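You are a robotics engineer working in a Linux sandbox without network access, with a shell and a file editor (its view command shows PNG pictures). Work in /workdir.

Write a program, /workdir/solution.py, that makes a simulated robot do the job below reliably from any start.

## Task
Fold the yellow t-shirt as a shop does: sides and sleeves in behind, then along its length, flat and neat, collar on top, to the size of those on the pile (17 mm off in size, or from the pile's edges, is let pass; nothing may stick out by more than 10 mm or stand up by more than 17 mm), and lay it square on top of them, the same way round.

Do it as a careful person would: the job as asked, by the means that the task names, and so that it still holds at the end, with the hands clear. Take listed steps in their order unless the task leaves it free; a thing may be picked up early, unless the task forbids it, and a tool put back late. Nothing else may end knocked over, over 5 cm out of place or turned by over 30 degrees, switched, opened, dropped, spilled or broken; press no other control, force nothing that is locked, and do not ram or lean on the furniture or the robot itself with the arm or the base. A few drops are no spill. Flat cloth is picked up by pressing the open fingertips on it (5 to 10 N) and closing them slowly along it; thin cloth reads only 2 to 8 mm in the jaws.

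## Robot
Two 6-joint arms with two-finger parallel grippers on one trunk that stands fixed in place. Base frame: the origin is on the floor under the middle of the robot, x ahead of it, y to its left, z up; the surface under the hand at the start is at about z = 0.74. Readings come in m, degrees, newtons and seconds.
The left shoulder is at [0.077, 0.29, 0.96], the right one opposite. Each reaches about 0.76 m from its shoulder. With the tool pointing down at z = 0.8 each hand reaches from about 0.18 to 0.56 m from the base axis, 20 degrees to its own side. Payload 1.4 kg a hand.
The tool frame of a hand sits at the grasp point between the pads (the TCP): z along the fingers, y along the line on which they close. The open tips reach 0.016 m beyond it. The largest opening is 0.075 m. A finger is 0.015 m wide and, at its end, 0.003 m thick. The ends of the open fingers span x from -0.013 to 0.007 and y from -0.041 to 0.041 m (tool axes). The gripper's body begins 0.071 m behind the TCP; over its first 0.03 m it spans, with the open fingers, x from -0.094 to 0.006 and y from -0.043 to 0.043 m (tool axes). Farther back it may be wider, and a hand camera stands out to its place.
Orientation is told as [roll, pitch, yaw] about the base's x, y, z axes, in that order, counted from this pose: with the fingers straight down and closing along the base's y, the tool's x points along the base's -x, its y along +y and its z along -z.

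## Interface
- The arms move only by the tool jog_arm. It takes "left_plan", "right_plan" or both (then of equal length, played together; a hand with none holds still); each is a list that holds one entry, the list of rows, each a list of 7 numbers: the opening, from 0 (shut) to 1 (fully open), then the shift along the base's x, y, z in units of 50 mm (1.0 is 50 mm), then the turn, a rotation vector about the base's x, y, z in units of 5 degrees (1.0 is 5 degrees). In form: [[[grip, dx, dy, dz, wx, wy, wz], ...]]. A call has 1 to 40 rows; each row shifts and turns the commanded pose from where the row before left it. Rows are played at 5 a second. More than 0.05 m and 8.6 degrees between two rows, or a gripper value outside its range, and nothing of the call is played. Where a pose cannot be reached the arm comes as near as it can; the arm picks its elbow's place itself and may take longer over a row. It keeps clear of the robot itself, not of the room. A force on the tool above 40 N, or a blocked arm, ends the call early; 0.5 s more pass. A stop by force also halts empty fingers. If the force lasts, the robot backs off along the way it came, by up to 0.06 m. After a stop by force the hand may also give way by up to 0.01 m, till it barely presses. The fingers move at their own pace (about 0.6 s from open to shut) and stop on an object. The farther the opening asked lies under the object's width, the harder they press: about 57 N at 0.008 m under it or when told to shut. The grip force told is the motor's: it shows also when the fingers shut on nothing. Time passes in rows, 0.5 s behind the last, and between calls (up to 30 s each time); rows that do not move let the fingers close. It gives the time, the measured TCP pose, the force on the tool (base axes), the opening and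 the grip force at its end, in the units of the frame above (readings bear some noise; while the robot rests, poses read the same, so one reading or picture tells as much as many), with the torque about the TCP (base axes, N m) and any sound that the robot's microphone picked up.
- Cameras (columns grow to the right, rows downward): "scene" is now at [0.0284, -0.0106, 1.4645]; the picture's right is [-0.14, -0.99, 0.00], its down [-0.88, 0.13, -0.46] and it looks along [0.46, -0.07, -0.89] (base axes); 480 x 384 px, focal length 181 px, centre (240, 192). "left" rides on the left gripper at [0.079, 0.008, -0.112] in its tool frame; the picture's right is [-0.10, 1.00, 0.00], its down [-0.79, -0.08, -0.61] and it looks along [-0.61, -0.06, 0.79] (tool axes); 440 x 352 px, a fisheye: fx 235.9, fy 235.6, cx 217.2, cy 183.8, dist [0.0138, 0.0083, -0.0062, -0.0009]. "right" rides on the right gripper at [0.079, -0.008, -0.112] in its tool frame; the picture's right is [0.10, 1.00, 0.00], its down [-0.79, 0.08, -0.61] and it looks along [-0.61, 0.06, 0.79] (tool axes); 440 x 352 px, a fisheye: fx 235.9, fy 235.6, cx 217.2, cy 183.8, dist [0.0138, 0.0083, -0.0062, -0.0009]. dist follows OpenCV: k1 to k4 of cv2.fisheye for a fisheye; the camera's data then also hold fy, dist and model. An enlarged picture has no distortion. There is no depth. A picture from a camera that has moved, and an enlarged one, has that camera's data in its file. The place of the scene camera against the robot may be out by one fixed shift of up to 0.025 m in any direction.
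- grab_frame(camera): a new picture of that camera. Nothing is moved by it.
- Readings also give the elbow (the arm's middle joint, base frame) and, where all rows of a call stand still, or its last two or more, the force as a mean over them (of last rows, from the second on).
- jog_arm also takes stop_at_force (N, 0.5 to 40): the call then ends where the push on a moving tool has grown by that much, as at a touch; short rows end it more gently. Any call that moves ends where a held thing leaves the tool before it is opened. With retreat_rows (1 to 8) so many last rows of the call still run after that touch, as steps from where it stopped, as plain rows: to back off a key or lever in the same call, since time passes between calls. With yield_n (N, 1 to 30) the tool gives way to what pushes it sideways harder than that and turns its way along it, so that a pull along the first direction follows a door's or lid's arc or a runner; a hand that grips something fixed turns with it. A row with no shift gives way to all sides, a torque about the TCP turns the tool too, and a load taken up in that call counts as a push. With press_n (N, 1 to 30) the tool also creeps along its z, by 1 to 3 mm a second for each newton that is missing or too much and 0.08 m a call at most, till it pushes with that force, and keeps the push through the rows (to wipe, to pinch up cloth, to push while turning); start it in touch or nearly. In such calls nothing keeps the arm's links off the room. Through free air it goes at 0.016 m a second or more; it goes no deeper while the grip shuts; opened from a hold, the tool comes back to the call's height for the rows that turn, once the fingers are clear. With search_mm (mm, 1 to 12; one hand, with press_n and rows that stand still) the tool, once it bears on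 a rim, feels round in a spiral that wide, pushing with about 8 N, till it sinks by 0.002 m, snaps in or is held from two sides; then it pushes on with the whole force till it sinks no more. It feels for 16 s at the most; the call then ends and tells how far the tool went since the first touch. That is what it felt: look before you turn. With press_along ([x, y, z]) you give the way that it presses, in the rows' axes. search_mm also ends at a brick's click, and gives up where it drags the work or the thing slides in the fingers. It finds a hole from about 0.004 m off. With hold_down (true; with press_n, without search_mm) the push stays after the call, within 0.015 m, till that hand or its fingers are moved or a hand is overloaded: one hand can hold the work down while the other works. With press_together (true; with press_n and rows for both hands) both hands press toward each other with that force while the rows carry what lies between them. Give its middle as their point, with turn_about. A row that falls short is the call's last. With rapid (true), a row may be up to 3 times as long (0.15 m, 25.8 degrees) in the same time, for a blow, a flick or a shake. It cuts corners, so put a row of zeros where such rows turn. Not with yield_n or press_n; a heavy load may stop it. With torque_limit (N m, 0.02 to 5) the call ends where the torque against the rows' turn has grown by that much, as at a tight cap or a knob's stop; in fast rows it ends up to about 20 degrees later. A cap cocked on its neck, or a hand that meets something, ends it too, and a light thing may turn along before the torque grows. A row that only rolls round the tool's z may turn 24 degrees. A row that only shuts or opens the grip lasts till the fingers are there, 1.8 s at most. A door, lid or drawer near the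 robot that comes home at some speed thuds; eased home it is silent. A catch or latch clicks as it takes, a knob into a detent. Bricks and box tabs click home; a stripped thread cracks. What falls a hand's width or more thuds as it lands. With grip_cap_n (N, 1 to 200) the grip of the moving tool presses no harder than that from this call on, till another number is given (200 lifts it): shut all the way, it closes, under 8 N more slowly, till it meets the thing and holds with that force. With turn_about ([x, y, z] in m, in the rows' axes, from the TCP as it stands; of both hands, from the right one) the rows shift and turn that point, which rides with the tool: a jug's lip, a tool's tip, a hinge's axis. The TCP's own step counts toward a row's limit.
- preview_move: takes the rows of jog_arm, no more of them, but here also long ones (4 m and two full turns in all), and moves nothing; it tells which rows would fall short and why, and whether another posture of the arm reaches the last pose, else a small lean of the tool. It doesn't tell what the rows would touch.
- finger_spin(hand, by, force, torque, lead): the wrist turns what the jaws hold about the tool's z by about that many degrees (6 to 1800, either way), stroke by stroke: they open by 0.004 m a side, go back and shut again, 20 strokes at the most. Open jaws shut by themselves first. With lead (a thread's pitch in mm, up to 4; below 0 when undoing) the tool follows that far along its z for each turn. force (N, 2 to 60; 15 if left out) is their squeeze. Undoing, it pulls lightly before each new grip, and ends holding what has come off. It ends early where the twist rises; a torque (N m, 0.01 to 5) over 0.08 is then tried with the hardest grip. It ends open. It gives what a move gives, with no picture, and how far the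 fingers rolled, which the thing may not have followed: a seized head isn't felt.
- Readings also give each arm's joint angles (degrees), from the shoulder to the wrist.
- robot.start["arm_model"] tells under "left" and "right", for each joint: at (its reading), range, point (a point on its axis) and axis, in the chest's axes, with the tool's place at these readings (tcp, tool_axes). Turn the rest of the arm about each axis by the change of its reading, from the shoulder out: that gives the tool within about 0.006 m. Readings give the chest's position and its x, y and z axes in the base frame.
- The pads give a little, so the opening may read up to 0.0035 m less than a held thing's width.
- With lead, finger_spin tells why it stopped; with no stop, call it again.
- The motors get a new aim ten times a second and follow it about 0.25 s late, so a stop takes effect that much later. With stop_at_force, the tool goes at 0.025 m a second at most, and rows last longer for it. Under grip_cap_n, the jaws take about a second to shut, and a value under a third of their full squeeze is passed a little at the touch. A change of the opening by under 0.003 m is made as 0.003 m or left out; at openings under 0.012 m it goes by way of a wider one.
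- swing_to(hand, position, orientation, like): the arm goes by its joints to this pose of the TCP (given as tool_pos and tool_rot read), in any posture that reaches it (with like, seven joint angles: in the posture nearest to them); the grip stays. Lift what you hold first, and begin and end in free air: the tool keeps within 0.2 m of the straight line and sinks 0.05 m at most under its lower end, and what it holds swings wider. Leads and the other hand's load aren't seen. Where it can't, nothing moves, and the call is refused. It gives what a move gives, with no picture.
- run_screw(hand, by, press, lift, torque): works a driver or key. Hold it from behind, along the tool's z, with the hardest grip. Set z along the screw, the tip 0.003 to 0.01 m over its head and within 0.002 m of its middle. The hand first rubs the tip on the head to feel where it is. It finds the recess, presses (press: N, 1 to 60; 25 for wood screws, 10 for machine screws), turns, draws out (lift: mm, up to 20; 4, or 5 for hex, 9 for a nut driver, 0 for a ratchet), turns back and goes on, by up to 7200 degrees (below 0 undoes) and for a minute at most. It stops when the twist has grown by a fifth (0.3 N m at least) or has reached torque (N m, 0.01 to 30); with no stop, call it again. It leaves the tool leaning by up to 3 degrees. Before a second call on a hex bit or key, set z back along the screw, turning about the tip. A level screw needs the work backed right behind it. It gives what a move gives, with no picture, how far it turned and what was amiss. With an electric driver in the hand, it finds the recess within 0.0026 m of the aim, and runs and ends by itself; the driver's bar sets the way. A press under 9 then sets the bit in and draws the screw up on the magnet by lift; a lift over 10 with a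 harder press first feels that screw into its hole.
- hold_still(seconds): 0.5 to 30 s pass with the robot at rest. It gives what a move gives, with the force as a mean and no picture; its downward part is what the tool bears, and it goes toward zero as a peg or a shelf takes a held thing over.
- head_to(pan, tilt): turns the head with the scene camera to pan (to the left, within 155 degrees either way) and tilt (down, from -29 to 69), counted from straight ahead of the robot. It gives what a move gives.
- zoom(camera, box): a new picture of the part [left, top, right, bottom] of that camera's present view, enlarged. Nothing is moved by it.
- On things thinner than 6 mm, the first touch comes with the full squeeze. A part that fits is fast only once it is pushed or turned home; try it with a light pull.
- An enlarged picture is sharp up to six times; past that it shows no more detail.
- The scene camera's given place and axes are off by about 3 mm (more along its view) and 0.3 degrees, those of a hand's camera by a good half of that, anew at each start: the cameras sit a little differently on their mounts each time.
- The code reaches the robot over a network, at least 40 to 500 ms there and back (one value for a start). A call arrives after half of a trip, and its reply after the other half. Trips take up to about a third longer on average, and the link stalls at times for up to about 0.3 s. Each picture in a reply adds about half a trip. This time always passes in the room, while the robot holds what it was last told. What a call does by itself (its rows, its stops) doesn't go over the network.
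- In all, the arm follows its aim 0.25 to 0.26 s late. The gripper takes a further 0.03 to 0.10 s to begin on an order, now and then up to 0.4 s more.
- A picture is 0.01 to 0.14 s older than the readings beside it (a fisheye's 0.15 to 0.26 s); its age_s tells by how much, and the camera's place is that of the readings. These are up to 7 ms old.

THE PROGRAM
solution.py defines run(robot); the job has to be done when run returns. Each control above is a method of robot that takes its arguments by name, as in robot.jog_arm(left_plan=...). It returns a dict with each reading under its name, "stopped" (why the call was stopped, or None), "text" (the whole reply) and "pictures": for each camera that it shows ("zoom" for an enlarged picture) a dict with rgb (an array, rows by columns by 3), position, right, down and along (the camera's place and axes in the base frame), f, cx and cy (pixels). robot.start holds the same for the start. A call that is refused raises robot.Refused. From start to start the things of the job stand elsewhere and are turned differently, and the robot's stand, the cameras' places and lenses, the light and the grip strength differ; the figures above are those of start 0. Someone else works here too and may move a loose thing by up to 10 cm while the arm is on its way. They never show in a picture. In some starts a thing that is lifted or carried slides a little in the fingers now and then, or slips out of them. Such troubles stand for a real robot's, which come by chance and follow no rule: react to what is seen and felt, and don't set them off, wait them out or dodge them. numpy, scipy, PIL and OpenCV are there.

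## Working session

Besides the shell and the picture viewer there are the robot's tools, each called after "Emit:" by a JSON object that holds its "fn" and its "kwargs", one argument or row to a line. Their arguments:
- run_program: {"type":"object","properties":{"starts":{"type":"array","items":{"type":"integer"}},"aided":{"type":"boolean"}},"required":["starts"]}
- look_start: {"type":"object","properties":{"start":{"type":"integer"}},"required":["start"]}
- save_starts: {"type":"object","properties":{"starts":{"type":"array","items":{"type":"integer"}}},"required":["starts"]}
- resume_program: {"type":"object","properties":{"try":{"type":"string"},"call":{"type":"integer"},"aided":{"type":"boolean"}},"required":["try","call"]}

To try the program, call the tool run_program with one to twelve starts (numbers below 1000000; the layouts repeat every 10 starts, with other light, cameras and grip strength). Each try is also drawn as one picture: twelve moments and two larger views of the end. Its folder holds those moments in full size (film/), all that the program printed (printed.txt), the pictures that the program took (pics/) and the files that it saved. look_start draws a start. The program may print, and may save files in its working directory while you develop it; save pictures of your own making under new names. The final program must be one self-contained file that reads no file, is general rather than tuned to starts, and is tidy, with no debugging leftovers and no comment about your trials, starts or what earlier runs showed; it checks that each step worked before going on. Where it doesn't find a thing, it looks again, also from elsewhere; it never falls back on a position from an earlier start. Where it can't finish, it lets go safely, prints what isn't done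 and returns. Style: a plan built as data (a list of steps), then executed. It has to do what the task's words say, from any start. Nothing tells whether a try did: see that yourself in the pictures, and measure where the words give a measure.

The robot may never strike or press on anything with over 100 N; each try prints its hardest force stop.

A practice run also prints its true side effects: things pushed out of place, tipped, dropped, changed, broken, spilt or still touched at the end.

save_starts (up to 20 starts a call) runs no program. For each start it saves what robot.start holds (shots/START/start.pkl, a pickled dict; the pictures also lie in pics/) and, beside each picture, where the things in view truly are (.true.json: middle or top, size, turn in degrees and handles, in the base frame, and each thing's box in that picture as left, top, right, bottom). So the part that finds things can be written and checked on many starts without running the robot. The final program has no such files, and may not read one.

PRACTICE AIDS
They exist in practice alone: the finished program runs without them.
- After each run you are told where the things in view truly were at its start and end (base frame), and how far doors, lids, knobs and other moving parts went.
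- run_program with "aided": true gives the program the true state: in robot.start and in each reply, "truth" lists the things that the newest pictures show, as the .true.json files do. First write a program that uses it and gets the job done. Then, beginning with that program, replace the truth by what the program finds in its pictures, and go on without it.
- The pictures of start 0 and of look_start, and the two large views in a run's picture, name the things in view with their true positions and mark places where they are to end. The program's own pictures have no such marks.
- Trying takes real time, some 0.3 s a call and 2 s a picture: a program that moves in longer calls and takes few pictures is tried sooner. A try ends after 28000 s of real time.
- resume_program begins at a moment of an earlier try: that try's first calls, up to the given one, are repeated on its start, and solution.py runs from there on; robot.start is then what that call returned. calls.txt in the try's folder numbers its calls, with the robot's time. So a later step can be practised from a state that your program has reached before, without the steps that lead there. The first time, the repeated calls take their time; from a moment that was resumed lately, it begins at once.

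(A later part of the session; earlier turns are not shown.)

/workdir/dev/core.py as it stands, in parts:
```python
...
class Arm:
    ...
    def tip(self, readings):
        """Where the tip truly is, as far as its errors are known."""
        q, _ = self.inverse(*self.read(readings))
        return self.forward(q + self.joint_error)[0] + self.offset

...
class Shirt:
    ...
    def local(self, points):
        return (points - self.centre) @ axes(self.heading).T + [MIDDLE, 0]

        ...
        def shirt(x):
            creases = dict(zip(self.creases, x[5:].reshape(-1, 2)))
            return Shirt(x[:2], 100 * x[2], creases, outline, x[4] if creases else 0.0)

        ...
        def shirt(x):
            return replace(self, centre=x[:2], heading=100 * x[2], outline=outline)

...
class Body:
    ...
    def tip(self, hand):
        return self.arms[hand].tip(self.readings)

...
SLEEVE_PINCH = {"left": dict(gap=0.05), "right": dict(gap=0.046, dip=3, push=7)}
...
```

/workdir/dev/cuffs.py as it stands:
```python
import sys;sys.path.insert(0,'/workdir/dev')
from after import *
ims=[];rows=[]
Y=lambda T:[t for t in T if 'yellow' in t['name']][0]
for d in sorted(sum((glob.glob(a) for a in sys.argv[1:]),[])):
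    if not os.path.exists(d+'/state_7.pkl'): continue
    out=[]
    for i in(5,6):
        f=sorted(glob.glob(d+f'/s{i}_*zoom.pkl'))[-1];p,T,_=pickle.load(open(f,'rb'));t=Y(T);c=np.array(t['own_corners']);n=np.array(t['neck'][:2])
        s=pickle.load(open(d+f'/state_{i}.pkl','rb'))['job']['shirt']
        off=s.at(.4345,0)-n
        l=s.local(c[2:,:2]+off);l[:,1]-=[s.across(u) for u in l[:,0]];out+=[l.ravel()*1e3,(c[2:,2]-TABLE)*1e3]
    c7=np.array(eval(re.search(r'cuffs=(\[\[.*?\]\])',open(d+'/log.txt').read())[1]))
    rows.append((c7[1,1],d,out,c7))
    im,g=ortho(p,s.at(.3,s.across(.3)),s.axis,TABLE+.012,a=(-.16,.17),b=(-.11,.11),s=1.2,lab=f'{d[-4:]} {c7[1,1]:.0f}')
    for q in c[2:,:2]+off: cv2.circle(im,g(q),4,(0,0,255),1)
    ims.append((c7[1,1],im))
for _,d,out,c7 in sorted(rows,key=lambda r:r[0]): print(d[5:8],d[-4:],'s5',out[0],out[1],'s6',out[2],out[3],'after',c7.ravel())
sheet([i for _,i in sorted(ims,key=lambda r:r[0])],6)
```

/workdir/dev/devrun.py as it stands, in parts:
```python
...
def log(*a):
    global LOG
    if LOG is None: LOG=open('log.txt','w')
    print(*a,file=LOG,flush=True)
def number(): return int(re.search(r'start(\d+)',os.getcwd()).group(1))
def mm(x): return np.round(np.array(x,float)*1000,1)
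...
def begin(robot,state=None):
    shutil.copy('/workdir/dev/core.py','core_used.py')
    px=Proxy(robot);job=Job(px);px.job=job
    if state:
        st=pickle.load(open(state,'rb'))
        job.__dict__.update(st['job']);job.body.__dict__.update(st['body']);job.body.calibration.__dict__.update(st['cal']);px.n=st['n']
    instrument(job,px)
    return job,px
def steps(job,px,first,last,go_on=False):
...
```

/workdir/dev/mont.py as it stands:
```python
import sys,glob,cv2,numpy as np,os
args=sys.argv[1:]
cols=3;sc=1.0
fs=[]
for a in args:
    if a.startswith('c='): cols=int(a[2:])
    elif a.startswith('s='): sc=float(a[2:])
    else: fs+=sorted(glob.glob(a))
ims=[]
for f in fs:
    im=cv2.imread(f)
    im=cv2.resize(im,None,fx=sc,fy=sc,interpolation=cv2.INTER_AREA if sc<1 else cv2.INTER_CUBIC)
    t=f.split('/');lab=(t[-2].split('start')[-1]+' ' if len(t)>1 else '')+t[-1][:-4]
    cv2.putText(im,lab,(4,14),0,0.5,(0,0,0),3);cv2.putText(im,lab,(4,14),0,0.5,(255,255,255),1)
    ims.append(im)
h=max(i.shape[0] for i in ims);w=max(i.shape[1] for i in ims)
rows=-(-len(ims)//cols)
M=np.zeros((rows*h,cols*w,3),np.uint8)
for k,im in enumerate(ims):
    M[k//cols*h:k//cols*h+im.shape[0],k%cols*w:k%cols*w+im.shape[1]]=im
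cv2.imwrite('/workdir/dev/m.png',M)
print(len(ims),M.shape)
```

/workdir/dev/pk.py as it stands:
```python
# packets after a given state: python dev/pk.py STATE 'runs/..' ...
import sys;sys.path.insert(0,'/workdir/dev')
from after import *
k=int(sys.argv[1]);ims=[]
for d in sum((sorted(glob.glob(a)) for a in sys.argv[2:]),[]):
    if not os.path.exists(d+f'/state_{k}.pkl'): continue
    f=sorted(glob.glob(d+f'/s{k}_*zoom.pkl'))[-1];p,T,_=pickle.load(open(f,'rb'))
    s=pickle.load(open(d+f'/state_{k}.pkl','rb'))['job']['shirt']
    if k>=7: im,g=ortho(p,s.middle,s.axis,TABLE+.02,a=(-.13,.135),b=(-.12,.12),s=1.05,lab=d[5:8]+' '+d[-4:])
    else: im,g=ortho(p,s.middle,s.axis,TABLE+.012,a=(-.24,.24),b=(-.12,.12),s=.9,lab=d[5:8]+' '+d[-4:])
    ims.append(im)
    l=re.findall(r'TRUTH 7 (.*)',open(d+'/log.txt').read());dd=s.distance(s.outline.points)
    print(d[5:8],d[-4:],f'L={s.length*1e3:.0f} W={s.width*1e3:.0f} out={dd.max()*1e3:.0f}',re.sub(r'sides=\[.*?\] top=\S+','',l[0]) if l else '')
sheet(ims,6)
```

```bash
cd /workdir; cat > solution.py <<'E'
import sys; sys.path.insert(0,'/workdir/dev')
from devrun import *
def run(robot):
    job,px=begin(robot);n=number()
    core.SLEEVE_PINCH["right"]["dip"]=[2.5,5][n%2]
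    steps(job,px,0,14,go_on=True)
E
```

```text
(no output)
```

Emit:
{"fn": "run_program", "kwargs": {
  "starts": [1220,1221,1222,1223,1224,1225,1226,1227,1228,1229,1231,1236],
  "aided": true
}}

```text
start 1220: the program ran to its end; ended at 269 s after 129 calls; force stops 0; side effects: none; picture: runs/057_start1220/film.png
truly, at the start (base frame, m): yellow t-shirt middle [0.549, -0.022, 0.742], its own corners (two of the hem, then the upper outer ends) [[0.32, -0.191, 0.742], [0.316, 0.142, 0.742], [0.661, 0.232, 0.743], [0.667, -0.273, 0.743]], the middle of its top edge [0.752, -0.019, 0.742], 100% lying open; folded green t-shirt middle [0.484, -0.418, 0.78], turned -74.0 degrees; folded blue t-shirt middle [0.493, -0.406, 0.759], turned -76.0 degrees; linen board middle [0.487, -0.412, 0.744], turned -75.0 degrees
truly, at the end (base frame, m): yellow t-shirt middle [0.468, -0.42, 0.802], its own corners (two of the hem, then the upper outer ends) [[0.55, -0.388, 0.8], [0.569, -0.41, 0.8], [0.471, -0.41, 0.799], [0.481, -0.35, 0.803]], the middle of its top edge [0.57, -0.393, 0.797], 27% lying open; folded green t-shirt middle [0.477, -0.418, 0.78], turned -74.0 degrees; folded blue t-shirt middle [0.491, -0.405, 0.759], turned -77.0 degrees; linen board middle [0.486, -0.41, 0.744], turned -75.0 degrees

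start 1221: the program ran to its end; ended at 276 s after 145 calls; force stops 0; side effects: none; picture: runs/057_start1221/film.png
truly, at the start (base frame, m): yellow t-shirt middle [0.525, 0.045, 0.742], its own corners (two of the hem, then the upper outer ends) [[0.255, -0.048, 0.742], [0.351, 0.271, 0.742], [0.707, 0.254, 0.743], [0.563, -0.229, 0.743]], the middle of its top edge [0.719, -0.013, 0.742], 100% lying open; folded green t-shirt middle [0.436, -0.369, 0.78], turned -77.0 degrees; folded blue t-shirt middle [0.446, -0.356, 0.759], turned -79.0 degrees; linen board middle [0.44, -0.363, 0.744], turned -78.0 degrees
truly, at the end (base frame, m): yellow t-shirt middle [0.443, -0.354, 0.803], its own corners (two of the hem, then the upper outer ends) [[0.539, -0.315, 0.801], [0.547, -0.369, 0.803], [0.47, -0.337, 0.807], [0.455, -0.33, 0.799]], the middle of its top edge [0.544, -0.336, 0.798], 26% lying open; folded green t-shirt middle [0.447, -0.353, 0.78], turned -81.0 degrees; folded blue t-shirt middle [0.458, -0.342, 0.759], turned -84.0 degrees; linen board middle [0.452, -0.353, 0.744], turned -83.0 degrees

start 1222: the program ran to its end; ended at 288 s after 137 calls; force stops 0; side effects: none; picture: runs/057_start1222/film.png
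truly, at the start (base frame, m): yellow t-shirt middle [0.525, 0.061, 0.742], its own corners (two of the hem, then the upper outer ends) [[0.25, -0.014, 0.742], [0.366, 0.298, 0.742], [0.721, 0.257, 0.743], [0.544, -0.216, 0.743]], the middle of its top edge [0.715, -0.01, 0.742], 100% lying open; folded green t-shirt middle [0.503, -0.437, 0.78], turned -70.0 degrees; folded blue t-shirt middle [0.511, -0.427, 0.759], turned -73.0 degrees; linen board middle [0.506, -0.431, 0.744], turned -71.0 degrees
truly, at the end (base frame, m): yellow t-shirt middle [0.495, -0.447, 0.803], its own corners (two of the hem, then the upper outer ends) [[0.572, -0.399, 0.803], [0.577, -0.437, 0.799], [0.524, -0.468, 0.8], [0.494, -0.403, 0.799]], the middle of its top edge [0.595, -0.4, 0.792], 27% lying open; folded green t-shirt middle [0.508, -0.442, 0.78], turned -70.0 degrees; folded blue t-shirt middle [0.516, -0.433, 0.759], turned -72.0 degrees; linen board middle [0.511, -0.435, 0.744], turned -71.0 degrees

start 1223: the program ran to its end; ended at 276 s after 129 calls; force stops 0; side effects: none; picture: runs/057_start1223/film.png
truly, at the start (base frame, m): yellow t-shirt middle [0.497, 0.123, 0.742], its own corners (two of the hem, then the upper outer ends) [[0.274, -0.055, 0.742], [0.257, 0.278, 0.742], [0.599, 0.381, 0.743], [0.625, -0.123, 0.743]], the middle of its top edge [0.7, 0.134, 0.742], 100% lying open; folded green t-shirt middle [0.45, -0.359, 0.78], turned -103.0 degrees; folded blue t-shirt middle [0.46, -0.36, 0.759], turned -105.0 degrees; linen board middle [0.456, -0.356, 0.744], turned -104.0 degrees
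truly, at the end (base frame, m): yellow t-shirt middle [0.439, -0.356, 0.802], its own corners (two of the hem, then the upper outer ends) [[0.524, -0.35, 0.808], [0.521, -0.374, 0.803], [0.486, -0.362, 0.799], [0.455, -0.299, 0.8]], the middle of its top edge [0.542, -0.382, 0.792], 27% lying open; folded green t-shirt middle [0.436, -0.358, 0.78], turned -100.0 degrees; folded blue t-shirt middle [0.455, -0.362, 0.759], turned -103.0 degrees; linen board middle [0.453, -0.356, 0.744], turned -101.0 degrees

start 1224: the program ran to its end; ended at 303 s after 140 calls; force stops 0; side effects: none; picture: runs/057_start1224/film.png
truly, at the start (base frame, m): yellow t-shirt middle [0.497, 0.01, 0.742], its own corners (two of the hem, then the upper outer ends) [[0.29, -0.186, 0.742], [0.245, 0.144, 0.742], [0.577, 0.275, 0.743], [0.645, -0.225, 0.743]], the middle of its top edge [0.698, 0.037, 0.742], 100% lying open; folded green t-shirt middle [0.469, -0.4, 0.78], turned -98.0 degrees; folded blue t-shirt middle [0.479, -0.404, 0.759], turned -100.0 degrees; linen board middle [0.475, -0.396, 0.744], turned -99.0 degrees
truly, at the end (base frame, m): yellow t-shirt middle [0.457, -0.385, 0.803], its own corners (two of the hem, then the upper outer ends) [[0.555, -0.393, 0.801], [0.547, -0.432, 0.801], [0.478, -0.394, 0.795], [0.454, -0.355, 0.799]], the middle of its top edge [0.562, -0.411, 0.796], 27% lying open; folded green t-shirt middle [0.472, -0.388, 0.78], turned -101.0 degrees; folded blue t-shirt middle [0.482, -0.39, 0.759], turned -104.0 degrees; linen board middle [0.477, -0.388, 0.744], turned -102.0 degrees

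start 1225: the program ran to its end; ended at 322 s after 148 calls; force stops 0; side effects: none; picture: runs/057_start1225/film.png
truly, at the start (base frame, m): yellow t-shirt middle [0.465, 0.05, 0.742], its own corners (two of the hem, then the upper outer ends) [[0.186, -0.008, 0.742], [0.32, 0.296, 0.742], [0.671, 0.235, 0.743], [0.468, -0.227, 0.743]], the middle of its top edge [0.65, -0.031, 0.742], 100% lying open; folded green t-shirt middle [0.433, -0.383, 0.78], turned -89.0 degrees; folded blue t-shirt middle [0.443, -0.379, 0.759], turned -91.0 degrees; linen board middle [0.438, -0.378, 0.744], turned -90.0 degrees
truly, at the end (base frame, m): yellow t-shirt middle [0.416, -0.389, 0.803], its own corners (two of the hem, then the upper outer ends) [[0.508, -0.379, 0.801], [0.511, -0.4, 0.801], [0.435, -0.416, 0.801], [0.421, -0.329, 0.799]], the middle of its top edge [0.521, -0.381, 0.794], 26% lying open; folded green t-shirt middle [0.416, -0.389, 0.78], turned -89.0 degrees; folded blue t-shirt middle [0.434, -0.384, 0.759], turned -91.0 degrees; linen board middle [0.43, -0.382, 0.744], turned -89.0 degrees

start 1226: the program ran to its end; ended at 307 s after 131 calls; force stops 0; side effects: none; picture: runs/057_start1226/film.png
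truly, at the start (base frame, m): yellow t-shirt middle [0.473, 0.041, 0.742], its own corners (two of the hem, then the upper outer ends) [[0.267, -0.157, 0.742], [0.22, 0.173, 0.742], [0.551, 0.307, 0.743], [0.622, -0.193, 0.743]], the middle of its top edge [0.674, 0.07, 0.742], 100% lying open; folded green t-shirt middle [0.513, -0.392, 0.78], turned -93.0 degrees; folded blue t-shirt middle [0.523, -0.392, 0.759], turned -96.0 degrees; linen board middle [0.519, -0.388, 0.744], turned -94.0 degrees
truly, at the end (base frame, m): yellow t-shirt middle [0.507, -0.374, 0.803], its own corners (two of the hem, then the upper outer ends) [[0.602, -0.359, 0.8], [0.602, -0.381, 0.8], [0.527, -0.348, 0.8], [0.524, -0.336, 0.799]], the middle of its top edge [0.614, -0.375, 0.797], 26% lying open; folded green t-shirt middle [0.517, -0.376, 0.78], turned -88.0 degrees; folded blue t-shirt middle [0.531, -0.374, 0.759], turned -92.0 degrees; linen board middle [0.527, -0.373, 0.744], turned -91.0 degrees

start 1227: the program ran to its end; ended at 340 s after 157 calls; force stops 0; side effects: none; picture: runs/057_start1227/film.png
truly, at the start (base frame, m): yellow t-shirt middle [0.481, 0.055, 0.742], its own corners (two of the hem, then the upper outer ends) [[0.239, -0.095, 0.742], [0.262, 0.237, 0.742], [0.613, 0.298, 0.743], [0.578, -0.205, 0.743]], the middle of its top edge [0.683, 0.04, 0.742], 100% lying open; folded green t-shirt middle [0.473, -0.44, 0.78], turned -120.0 degrees; folded blue t-shirt middle [0.482, -0.436, 0.759], turned -122.0 degrees; linen board middle [0.48, -0.438, 0.744], turned -121.0 degrees
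truly, at the end (base frame, m): yellow t-shirt middle [0.469, -0.436, 0.803], its own corners (two of the hem, then the upper outer ends) [[0.548, -0.463, 0.8], [0.545, -0.491, 0.801], [0.481, -0.45, 0.797], [0.508, -0.406, 0.799]], the middle of its top edge [0.566, -0.482, 0.792], 27% lying open; folded green t-shirt middle [0.467, -0.435, 0.78], turned -115.0 degrees; folded blue t-shirt middle [0.483, -0.435, 0.759], turned -117.0 degrees; linen board middle [0.481, -0.44, 0.744], turned -115.0 degrees

start 1228: the program ran to its end; ended at 282 s after 141 calls; force stops 0; side effects: none; picture: runs/057_start1228/film.png
truly, at the start (base frame, m): yellow t-shirt middle [0.513, 0.041, 0.742], its own corners (two of the hem, then the upper outer ends) [[0.239, -0.039, 0.742], [0.35, 0.275, 0.742], [0.705, 0.24, 0.743], [0.537, -0.235, 0.743]], the middle of its top edge [0.704, -0.027, 0.742], 100% lying open; folded green t-shirt middle [0.412, -0.434, 0.78], turned -89.0 degrees; folded blue t-shirt middle [0.422, -0.43, 0.759], turned -92.0 degrees; linen board middle [0.417, -0.429, 0.744], turned -91.0 degrees
truly, at the end (base frame, m): yellow t-shirt middle [0.406, -0.427, 0.802], its own corners (two of the hem, then the upper outer ends) [[0.495, -0.403, 0.801], [0.491, -0.443, 0.801], [0.422, -0.446, 0.802], [0.411, -0.414, 0.798]], the middle of its top edge [0.515, -0.432, 0.792], 27% lying open; folded green t-shirt middle [0.404, -0.43, 0.78], turned -95.0 degrees; folded blue t-shirt middle [0.427, -0.433, 0.759], turned -98.0 degrees; linen board middle [0.427, -0.427, 0.744], turned -96.0 degrees

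start 1229: the program ran to its end; ended at 288 s after 144 calls; force stops 0; side effects: none; picture: runs/057_start1229/film.png
truly, at the start (base frame, m): yellow t-shirt middle [0.549, 0.052, 0.742], its own corners (two of the hem, then the upper outer ends) [[0.401, -0.193, 0.742], [0.27, 0.113, 0.742], [0.555, 0.329, 0.743], [0.753, -0.135, 0.743]], the middle of its top edge [0.735, 0.131, 0.742], 100% lying open; folded green t-shirt middle [0.514, -0.449, 0.78], turned -63.0 degrees; folded blue t-shirt middle [0.52, -0.445, 0.759], turned -65.0 degrees; linen board middle [0.516, -0.442, 0.744], turned -64.0 degrees
truly, at the end (base frame, m): yellow t-shirt middle [0.525, -0.445, 0.802], its own corners (two of the hem, then the upper outer ends) [[0.602, -0.407, 0.8], [0.616, -0.435, 0.801], [0.566, -0.432, 0.809], [0.572, -0.446, 0.801]], the middle of its top edge [0.625, -0.408, 0.788], 27% lying open; folded green t-shirt middle [0.515, -0.446, 0.78], turned -67.0 degrees; folded blue t-shirt middle [0.534, -0.434, 0.759], turned -69.0 degrees; linen board middle [0.532, -0.432, 0.744], turned -67.0 degrees

start 1231: the program ran to its end; ended at 347 s after 147 calls; force stops 0; side effects: none; picture: runs/057_start1231/film.png
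truly, at the start (base frame, m): yellow t-shirt middle [0.525, 0.045, 0.742], its own corners (two of the hem, then the upper outer ends) [[0.255, -0.048, 0.742], [0.351, 0.271, 0.742], [0.707, 0.254, 0.743], [0.563, -0.229, 0.743]], the middle of its top edge [0.719, -0.013, 0.742], 100% lying open; folded green t-shirt middle [0.436, -0.369, 0.78], turned -77.0 degrees; folded blue t-shirt middle [0.446, -0.356, 0.759], turned -79.0 degrees; linen board middle [0.44, -0.363, 0.744], turned -78.0 degrees
truly, at the end (base frame, m): yellow t-shirt middle [0.434, -0.373, 0.802], its own corners (two of the hem, then the upper outer ends) [[0.519, -0.337, 0.8], [0.531, -0.366, 0.801], [0.457, -0.344, 0.8], [0.446, -0.309, 0.799]], the middle of its top edge [0.537, -0.353, 0.794], 27% lying open; folded green t-shirt middle [0.432, -0.374, 0.78], turned -79.0 degrees; folded blue t-shirt middle [0.452, -0.36, 0.759], turned -82.0 degrees; linen board middle [0.447, -0.367, 0.744], turned -80.0 degrees

start 1236: the program ran to its end; ended at 254 s after 131 calls; force stops 0; side effects: none; picture: runs/057_start1236/film.png
truly, at the start (base frame, m): yellow t-shirt middle [0.473, 0.041, 0.742], its own corners (two of the hem, then the upper outer ends) [[0.267, -0.157, 0.742], [0.22, 0.173, 0.742], [0.551, 0.307, 0.743], [0.622, -0.193, 0.743]], the middle of its top edge [0.674, 0.069, 0.742], 100% lying open
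truly, at the end (base frame, m): yellow t-shirt middle [0.513, -0.399, 0.802], its own corners (two of the hem, then the upper outer ends) [[0.609, -0.385, 0.8], [0.611, -0.424, 0.8], [0.558, -0.403, 0.801], [0.536, -0.391, 0.799]], the middle of its top edge [0.619, -0.404, 0.798], 27% lying open; folded green t-shirt middle [0.528, -0.398, 0.78], turned -92.0 degrees; folded blue t-shirt middle [0.539, -0.398, 0.759], turned -94.0 degrees; linen board middle [0.534, -0.396, 0.744], turned -93.0 degrees
```

```bash
cd /workdir; python dev/cuffs.py 'runs/057*'; cp dev/m.png dev/m5.png; python dev/pk.py 7 'runs/057*'; cp dev/m.png dev/m7.png; for d in runs/057*; do echo -n "${d: -4} "; awk '/^## 5/,/^== state 5/' $d/log.txt | grep -E "pinch.* l p" | sed 's/.*err=//' | tr '\n' ' '; echo; done; grep -E "PRINT|FAULT|IGNORED|STOP" runs/057*/log.txt; python dev/after.py laid 'runs/057*'
```

```text
057 1229 s5 [351.  12. 359.   9.] [11. 26.] s6 [351.  11. 357.   6.] [11. 26.] after [ 41.  -9.  44. -19.]
057 1236 s5 [361.  15. 359.  -2.] [14. 24.] s6 [363.  14. 360.  -4.] [14. 24.] after [38. -7. 16.  5.]
057 1228 s5 [364.  14. 369. -59.] [15. 19.] s6 [363.  12. 367. -60.] [15. 19.] after [ 13. -19.  -2.  10.]
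057 1221 s5 [343.  -0. 370.   2.] [16. 28.] s6 [347.  -2. 374.  -1.] [16. 28.] after [31. 10. 14. 19.]
057 1224 s5 [350.  22. 353. -12.] [19. 35.] s6 [350.  18. 352. -16.] [19. 35.] after [ 12.  -1. -19.  34.]
057 1226 s5 [362.   9. 365. -43.] [14. 24.] s6 [362.  10. 367. -43.] [14. 23.] after [18. 22. 12. 37.]
057 1227 s5 [363.  26. 362. -57.] [19. 23.] s6 [366.  24. 367. -59.] [18. 23.] after [  8. -10.  20.  40.]
057 1222 s5 [358.  33. 326. -34.] [18. 43.] s6 [361.  30. 329. -37.] [18. 43.] after [ 13. -27.   8.  43.]
057 1223 s5 [357.  14. 365.   4.] [12. 23.] s6 [361.  13. 370.   1.] [12. 23.] after [39. 10. -2. 55.]
057 1220 s5 [353.  16. 373. -24.] [13. 18.] s6 [353.  14. 373. -27.] [13. 17.] after [-2.  8. 29. 57.]
057 1231 s5 [358.  14. 369. -28.] [22. 18.] s6 [359.  11. 372. -31.] [22. 18.] after [22. 22. 23. 61.]
057 1225 s5 [358.  14. 374. -14.] [20. 21.] s6 [357.  12. 372. -18.] [21. 22.] after [ 14. -26.   4.  64.]
057 1220 L=224 W=173 out=10 hemspread=23 neck-hem lateral=7 along=21  cuffs=[[-1.8, 7.6], [28.8, 56.6]] neck=[104.7  -9.9] hem=[82.8 -8.2] top=0.777
057 1221 L=225 W=177 out=11 hemspread=48 neck-hem lateral=-8 along=11  cuffs=[[31.0, 10.1], [13.7, 18.6]] neck=[106.2  -2.5] hem=[94.5 -9.5] top=0.779
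057 1222 L=226 W=175 out=7 hemspread=35 neck-hem lateral=-21 along=30  cuffs=[[13.4, -27.1], [7.6, 43.4]] neck=[109.6   7.2] hem=[74.1 -0.2] top=0.782
057 1223 L=225 W=175 out=10 hemspread=24 neck-hem lateral=5 along=28  cuffs=[[38.7, 9.5], [-2.5, 55.1]] neck=[100.3  -1. ] hem=[73.1  6.1] top=0.781
057 1224 L=222 W=176 out=16 hemspread=33 neck-hem lateral=3 along=17  cuffs=[[11.5, -1.0], [-19.0, 33.5]] neck=[105.4  -6.3] hem=[88.5 -4.4] top=0.781
057 1225 L=216 W=178 out=15 hemspread=20 neck-hem lateral=-8 along=22  cuffs=[[13.7, -25.7], [3.8, 63.5]] neck=[108.    3.2] hem=[85.5 -3.6] top=0.776
057 1226 L=214 W=175 out=11 hemspread=15 neck-hem lateral=-4 along=16  cuffs=[[17.5, 22.3], [12.0, 36.9]] neck=[102.4  -1.9] hem=[86.2  1.8] top=0.777
057 1227 L=223 W=178 out=11 hemspread=20 neck-hem lateral=1 along=27  cuffs=[[7.7, -10.3], [19.9, 39.7]] neck=[105.7  -2.6] hem=[79.2 -8. ] top=0.779
057 1228 L=225 W=177 out=11 hemspread=29 neck-hem lateral=-2 along=30  cuffs=[[12.7, -19.2], [-2.0, 10.5]] neck=[106.2   1.9] hem=[76.1  5.3] top=0.776
057 1229 L=227 W=174 out=9 hemspread=26 neck-hem lateral=2 along=31  cuffs=[[41.4, -8.6], [43.9, -18.8]] neck=[109.4 -10.7] hem=[ 78.3 -12.3] top=0.774
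057 1231 L=223 W=175 out=11 hemspread=26 neck-hem lateral=3 along=20  cuffs=[[22.4, 22.1], [22.9, 61.2]] neck=[103.4  -4. ] hem=[84.1  0.7] top=0.778
057 1236 L=223 W=180 out=16 hemspread=31 neck-hem lateral=-6 along=21  cuffs=[[38.4, -6.9], [15.8, 5.2]] neck=[108.4  -4.3] hem=[86.6 -8.9] top=0.776
1220 [11.4 -2.8  2.2] F=[ 5.9 -0.6  9.1] op=0.0 gf=27 [ 2.3 -3.9 -0.3] F=[ 7.2 -3.1 -0.8] op=54.5 gf=0 [10.4 -3.2  2.5] F=[-1.8  1.1  9. ] op=3.5 gf=23 
1221 [10.6 -1.4  4.2] F=[ 5.5 -0.4  9.1] op=1.5 gf=53 
1222 [10.6 -3.2  4.1] F=[-0.4  0.4  9.1] op=0.0 gf=32 [ 2.8 -1.9  0.9] F=[10.  -4.  -2.2] op=53.9 gf=0 [13.6 -3.7  4.5] F=[2.6 0.3 8.8] op=1.8 gf=57 
1223 [10.6 -0.2  3.7] F=[-4.3  1.4  8.5] op=4.3 gf=7 
1224 [12.7 -4.4  5.3] F=[ 7.  -1.1  9.8] op=0.0 gf=44 [ 7.9 -4.7  6.8] F=[-4.9  0.7 -0.2] op=53.5 gf=0 [14.2 -5.1  5.2] F=[ 2.9 -0.2  9.6] op=1.9 gf=58 
1225 [11.6  0.   4.4] F=[ 8.  -0.9  6.5] op=0.0 gf=41 [ 1.8 -0.8 -1.1] F=[ 4.1 -0.9 -2.1] op=53.6 gf=0 [13.7 -3.3  4.1] F=[ 5.2 -0.2  9.7] op=3.6 gf=14 
1226 [10.9 -2.5  3.7] F=[ 4.5 -0.6  9.2] op=0.0 gf=41 [-0.4 -1.7 -0.9] F=[-5.5  0.8 -1.2] op=54.4 gf=0 [11.7 -3.2  3.5] F=[-1.2  2.4  9.9] op=4.0 gf=7 
1227 [10.9 -5.4  3.6] F=[ 1.6 -0.1  9. ] op=0.2 gf=0 [-0.8 -1.2 -1.4] F=[ 2.3 -1.5 -0.3] op=54.6 gf=0 [12.  -4.2  3.7] F=[0.4 1.8 9.5] op=0.0 gf=42 [ 0.4 -2.2 -4.7] F=[ 8.9 -4.5 -2. ] op=61.8 gf=0 [11.5 -4.   3.8] F=[-0.6  1.9 10.4] op=2.4 gf=8 
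1228 [12.4 -0.6  5.9] F=[0.6 1.5 8.5] op=0.0 gf=42 [ 2.3 -0.2 -3.1] F=[ 3.9 -1.6 -2.2] op=54.1 gf=0 [14.9 -2.   5.8] F=[-0.4  0.9 10.4] op=0.0 gf=39 [ 0.6 -2.2 -4.2] F=[ 2.  -0.5 -1.9] op=61.6 gf=0 [14.9 -2.6  5.8] F=[ 1.8 -0.6 11.9] op=1.7 gf=55 
1229 [ 9.  -1.4  1.7] F=[-7.1  4.   8. ] op=3.1 gf=52 
1231 [ 8.7 -0.8 -0.6] F=[3.6 1.6 8. ] op=0.0 gf=30 [-1.9 -1.3 -3.7] F=[-10.7   2.2  -1.8] op=53.6 gf=0 [10.4 -2.7 -0.5] F=[-6.2  2.8  8.9] op=2.6 gf=53 
1236 [12.2 -3.9  3.1] F=[ 6.  -0.4  8.8] op=0.0 gf=42 [ 2.4 -3.3 -2.1] F=[15.1 -6.4 -1.8] op=54.3 gf=0 [13.6 -4.7  3.2] F=[-11.3   5.1   9.7] op=3.5 gf=22 
057 1220 edges n/f/r/l [ -3. -11.  -1.   3.] LW [213. 185.] seat [-7. -2.  1.] before LW [232. 181. 224.] at [310.  20.   1.]
057 1221 edges n/f/r/l [ 6. -2. -2.  2.] LW [216. 187.] seat [ 2. -0.  1.] before LW [230. 180. 225.] at [299.   9.  -3.]
057 1222 edges n/f/r/l [-2. -5. -1. -1.] LW [220. 182.] seat [-4. -1.  0.] before LW [235. 181. 227.] at [306.  14.  -2.]
057 1223 edges n/f/r/l [ 2. -8. -4. -1.] LW [215. 184.] seat [-2. -1. -1.] before LW [229. 182. 225.] at [298.   2.  -2.]
057 1224 edges n/f/r/l [ -1. -12.  -8.   4.] LW [213. 195.] seat [-4. -3.  1.] before LW [229. 186. 220.] at [300.   7.   1.]
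057 1225 edges n/f/r/l [  3. -10.  -6.   2.] LW [210. 189.] seat [-5. -2.  0.] before LW [221. 187. 216.] at [307.  16.   4.]
057 1226 edges n/f/r/l [ 0. -5. -3.  4.] LW [217. 188.] seat [-4. -1.  1.] before LW [218. 184. 213.] at [303.   5.  -0.]
057 1227 edges n/f/r/l [ 1. -3. -5.  1.] LW [219. 188.] seat [-0. -2. -0.] before LW [232. 189. 225.] at [305.   3.  -1.]
057 1228 edges n/f/r/l [ -9. -11.  -4.   7.] LW [218. 192.] seat [-9. -1.  2.] before LW [234. 185. 227.] at [311.   5.   4.]
057 1229 edges n/f/r/l [ 1. -6. -1. -1.] LW [216. 181.] seat [-2. -1. -0.] before LW [232. 179. 225.] at [297.   8.   1.]
057 1231 edges n/f/r/l [ 2. -3. -5.  3.] LW [215. 191.] seat [-3. -3.  2.] before LW [225. 185. 222.] at [296.   7.  -4.]
057 1236 edges n/f/r/l [ -3. -14.  -9.  10.] LW [211. 202.] seat [-10.  -0.   2.] before LW [232. 189. 225.] at [309.   6.   2.]
[ -0.3  -7.6  -4.1   2.8 215.2 188.7  -4.1  -1.3   0.6 229.2 184.  222.8 303.5   8.4  -0. ]
[3.7 3.9 2.6 3.4 3.  5.5 3.2 0.9 1.  4.9 3.1 4.2 5.1 5.3 2.4]
```

View /workdir/dev/m.png

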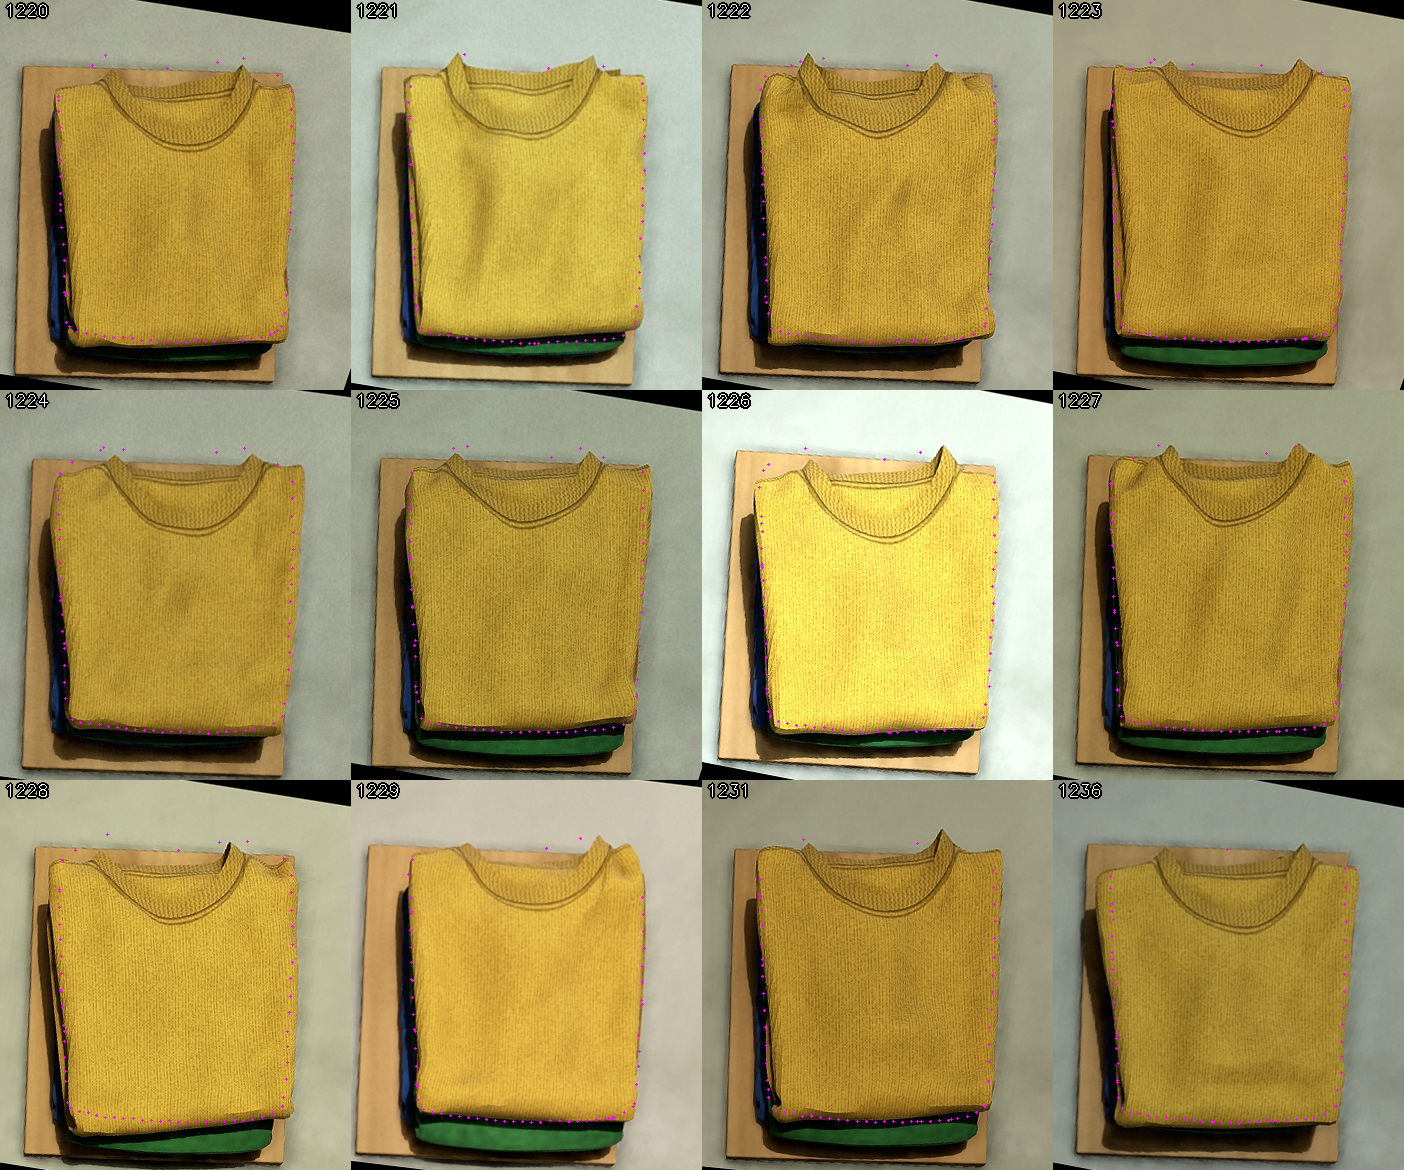

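View /workdir/dev/m5.png

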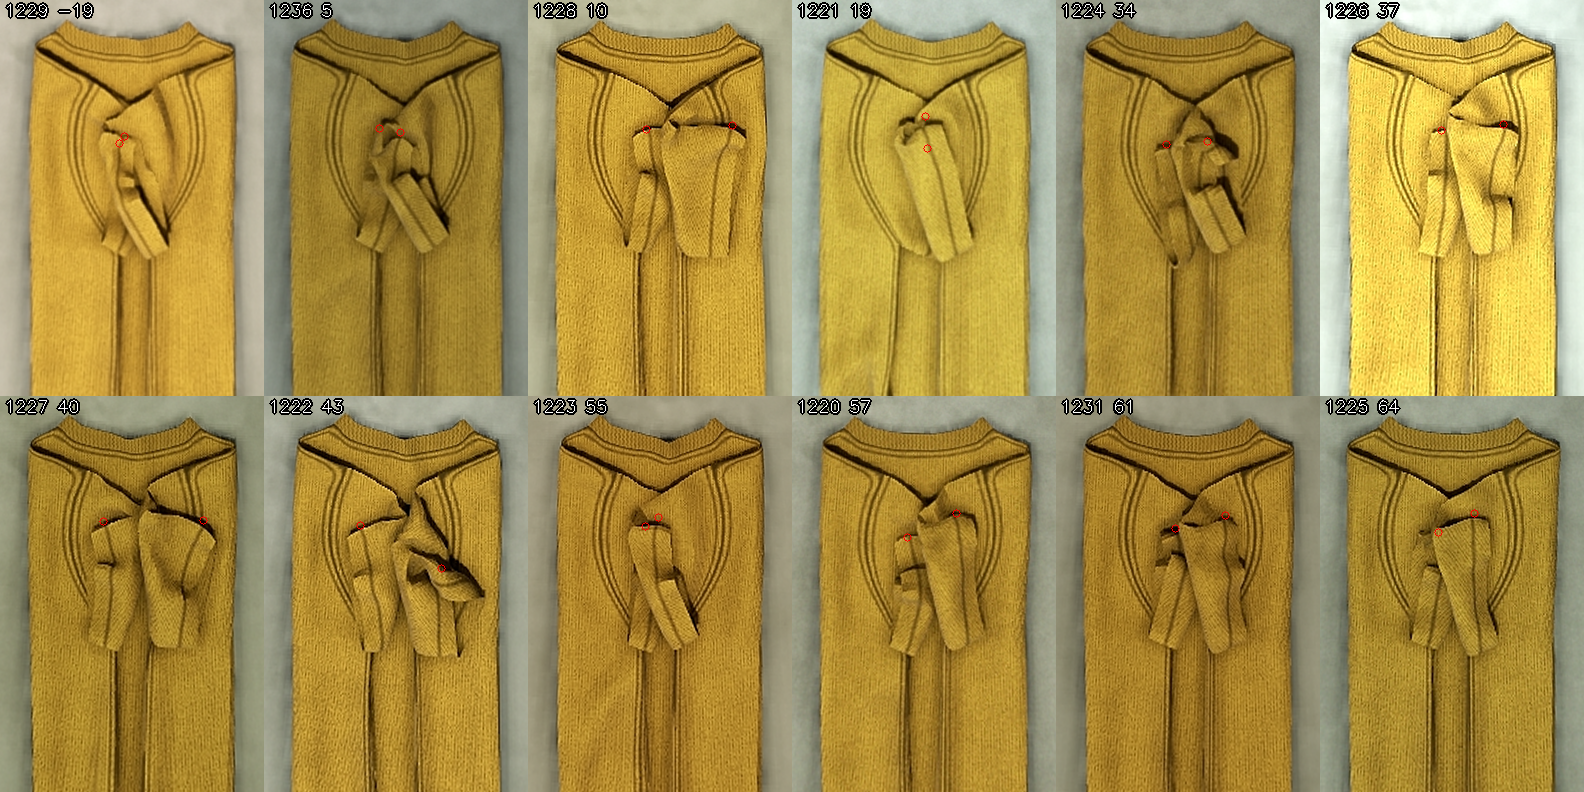

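```bash
cd /workdir; grep "state 4" runs/057_start1228/log.txt; sed -n '/^## 5/,/^== state 5/p' runs/057_start1228/log.txt | cut -c1-170; cat > solution.py <<'E'
import sys; sys.path.insert(0,'/workdir/dev')
from devrun import *
def run(robot):
    job,px=begin(robot,f'/workdir/runs/057_start{number()}/state_4.pkl');b=job.body
    core.SLEEVE_PINCH["right"]["dip"]=2.5
    old=b.move;cnt=[0]
    class Done(BaseException): pass
    def move(w):
        n=len(list(w.values())[0])
        if sys._getframe(1).f_code.co_name!='pinch' or n<10: return old(w)
        cuts=[8,10,12]
        for i,j in zip([0]+cuts,cuts+[n]):
            old({h:p[i:j] for h,p in w.items()})
            t=px.tag;px.tag=t+'f';px.zoom(camera='left',box=[110,90,330,266]);px.tag=t
            log('LOCAL',mm(job.shirt.local(b.tip('left')[:2])),b.readings['left_tool_rot'],np.degrees(b.arms['left'].joint_error),np.degrees(b.arms['left'].leftover[3:]))
        raise Done
    b.move=move
    try: steps(job,px,5,6,go_on=True)
    except Done: pass
E
```

```text
== state 4 saved at call 43
## 5 fold the far side in
   44 hover      t=78 w=667 l p=[572 171 773] o=[-91   0  -2] err=[ 3.9 -0.1  2.4] F=[-4.4  1.9  0.8] op=46.0 gf=0
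   44 hover      t=78 w=667 r p=[ 497 -147  772] o=[89  0  0] err=[ 0.1 -1.5 -2.4] F=[-8.  -3.8  2.3] op=45.0 gf=0
   46 sight r [-0.8  3.   3.8]
   47 sight l [-3.   1.2 -1.1]
   48 pinch      t=84 w=777 l p=[551 172 742] o=[-91   0  -2] err=[12.4 -0.6  5.9] F=[0.6 1.5 8.5] op=0.0 gf=42
   48 pinch      t=84 w=777 r p=[ 477 -147  742] o=[89  0  0] err=[ 6.4 -0.7  0.4] F=[5.7 1.6 3.6] op=2.9 gf=51
   49 pinch      t=85 w=837 l p=[572 171 768] o=[-91   0  -2] err=[ 2.3 -0.2 -3.1] F=[ 3.9 -1.6 -2.2] op=54.1 gf=0
   50 pinch      t=89 w=960 l p=[547 172 742] o=[-91   0  -2] err=[14.9 -2.   5.8] F=[-0.4  0.9 10.4] op=0.0 gf=39
   51 pinch      t=91 w=1017 l p=[572 171 768] o=[-91   0  -2] err=[ 0.6 -2.2 -4.2] F=[ 2.  -0.5 -1.9] op=61.6 gf=0
   52 pinch      t=95 w=1158 l p=[543 172 742] o=[-91   0  -2] err=[14.9 -2.6  5.8] F=[ 1.8 -0.6 11.9] op=1.7 gf=55
   53 follow [26.6  6.5] -3.9 hands [ 348.  -174.6] [  25.8 -127.5]
   54 fold_side  t=99 w=1295 l p=[408 184 770] o=[-91   0  -2] err=[-5.2  2.4 -2.6] F=[-1.7  2.6  2.4] op=1.7 gf=55
   54 fold_side  t=99 w=1295 r p=[ 400 -139  762] o=[89  0  0] err=[ 2.1 -0.3  1.7] F=[2.5 0.5 1.9] op=2.9 gf=51
   55 let_go     t=101 w=1338 l p=[370 188 830] o=[-91   0  -1] err=[-0.8 -0.3 -1.8] F=[ 1.5  1.  -3.2] op=17.7 gf=0
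   55 let_go     t=101 w=1338 r p=[ 362 -136  822] o=[89  0  0] err=[-0.7 -1.9 -2. ] F=[ 3.4  1.  -3.2] op=17.9 gf=0
   58 shirt m=[377.5  61.9] h=83.8 ax=85.6 left=[71.9 91.2] right=[98.7 91.1] W=177 L=443 res=0.9 out=2.2 in=-4.2 top 0.777
== state 5 saved at call 58
```

Emit:
{"fn": "resume_program", "kwargs": {
  "try": "057_start1228",
  "call": 43,
  "aided": true
}}

```text
start 1228: the program ran to its end; ended at 87 s after 12 calls; force stops 0; side effects: shirt is still touched; picture: runs/058_start1228/film.png
truly, at the start (base frame, m): yellow t-shirt middle [0.513, 0.041, 0.742], its own corners (two of the hem, then the upper outer ends) [[0.239, -0.039, 0.742], [0.35, 0.275, 0.742], [0.705, 0.24, 0.743], [0.537, -0.235, 0.743]], the middle of its top edge [0.704, -0.027, 0.742], 100% lying open; folded green t-shirt middle [0.412, -0.434, 0.78], turned -89.0 degrees; folded blue t-shirt middle [0.422, -0.43, 0.759], turned -92.0 degrees; linen board middle [0.417, -0.429, 0.744], turned -91.0 degrees
truly, at the end (base frame, m): yellow t-shirt middle [0.386, 0.054, 0.745], its own corners (two of the hem, then the upper outer ends) [[0.482, -0.178, 0.742], [0.342, -0.168, 0.753], [0.345, 0.182, 0.756], [0.605, 0.165, 0.742]], the middle of its top edge [0.36, 0.255, 0.742], 76% lying open; folded blue t-shirt middle [0.422, -0.43, 0.759], turned -92.0 degrees; linen board middle [0.417, -0.429, 0.744], turned -91.0 degrees; folded green t-shirt middle [0.412, -0.434, 0.78], turned -89.0 degrees
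```

```bash
cd /workdir; cut -c1-220 runs/058*/log.txt; python dev/mont.py 'runs/058*/s5h*_left.png' 'runs/058*/s5f*.png' c=3
```

```text
## 5 fold the far side in
   44 hover      t=78 w=5 l p=[572 171 773] o=[-91   0  -2] err=[ 2.9 -0.3  3.4] F=[-1.6  0.1  0.5] op=46.0 gf=0
   44 hover      t=78 w=5 r p=[ 497 -147  772] o=[89  0  0] err=[ 1.6 -1.1 -0.4] F=[-1.  -0.8  3.1] op=45.0 gf=0
   46 sight r [-0.8  3.1  3.8]
   47 sight l [-3.1  1.4 -1.4]
   48 pinch      t=82 w=19 l p=[572 171 743] o=[-91   0  -2] err=[ 2.2 -0.5  7. ] F=[-4.   1.3 10.3] op=46.0 gf=0
   48 pinch      t=82 w=19 r p=[ 497 -147  742] o=[89  0  0] err=[-1.7 -2.2 -1.1] F=[-8.8 -4.2  8.5] op=45.0 gf=0
LOCAL [ 344.6 -225.2] [2.0, -2.0, -89.7] [-0.1 -0.6 -0.9 -0.4  0.9 -0.8] [ 0.1 -0.1 -0.6]
   50 pinch      t=83 w=31 l p=[565 171 743] o=[-91   0  -2] err=[ 5.6 -0.4  5.5] F=[-8.4  4.6  9.6] op=30.6 gf=0
   50 pinch      t=83 w=31 r p=[ 490 -147  742] o=[89  0  0] err=[ 2.7 -0.6  0.6] F=[10.   4.   3.5] op=30.0 gf=0
LOCAL [ 344.7 -221.6] [1.2, -1.6, -89.7] [-0.1 -0.6 -0.9 -0.4  0.9 -0.8] [ 0.1 -0.1 -0.6]
   52 pinch      t=85 w=44 l p=[558 172 742] o=[-91   0  -2] err=[ 8.7 -0.4  6.2] F=[11.7 -2.3  9.6] op=13.3 gf=0
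   52 pinch      t=85 w=44 r p=[ 484 -147  742] o=[89  0  0] err=[ 4.3 -0.7  0.9] F=[6.9 2.9 4.5] op=12.9 gf=0
LOCAL [ 344.8 -217.7] [0.8, -1.4, -89.7] [-0.1 -0.6 -0.9 -0.4  0.9 -0.8] [ 0.1 -0.1 -0.6]
   54 pinch      t=86 w=59 l p=[551 172 742] o=[-91   0  -2] err=[12.7 -0.6  5.5] F=[ 2.9 -0.9  9.1] op=0.0 gf=31
   54 pinch      t=86 w=59 r p=[ 477 -147  742] o=[89  0  0] err=[ 6.3 -0.8  0.6] F=[3.7 0.5 5.4] op=2.9 gf=55
LOCAL [ 344.7 -214.7] [0.2, -1.2, -89.6] [-0.1 -0.6 -0.9 -0.4  0.9 -0.8] [ 0.1 -0.1 -0.6]
5 (880, 1320, 3)
```

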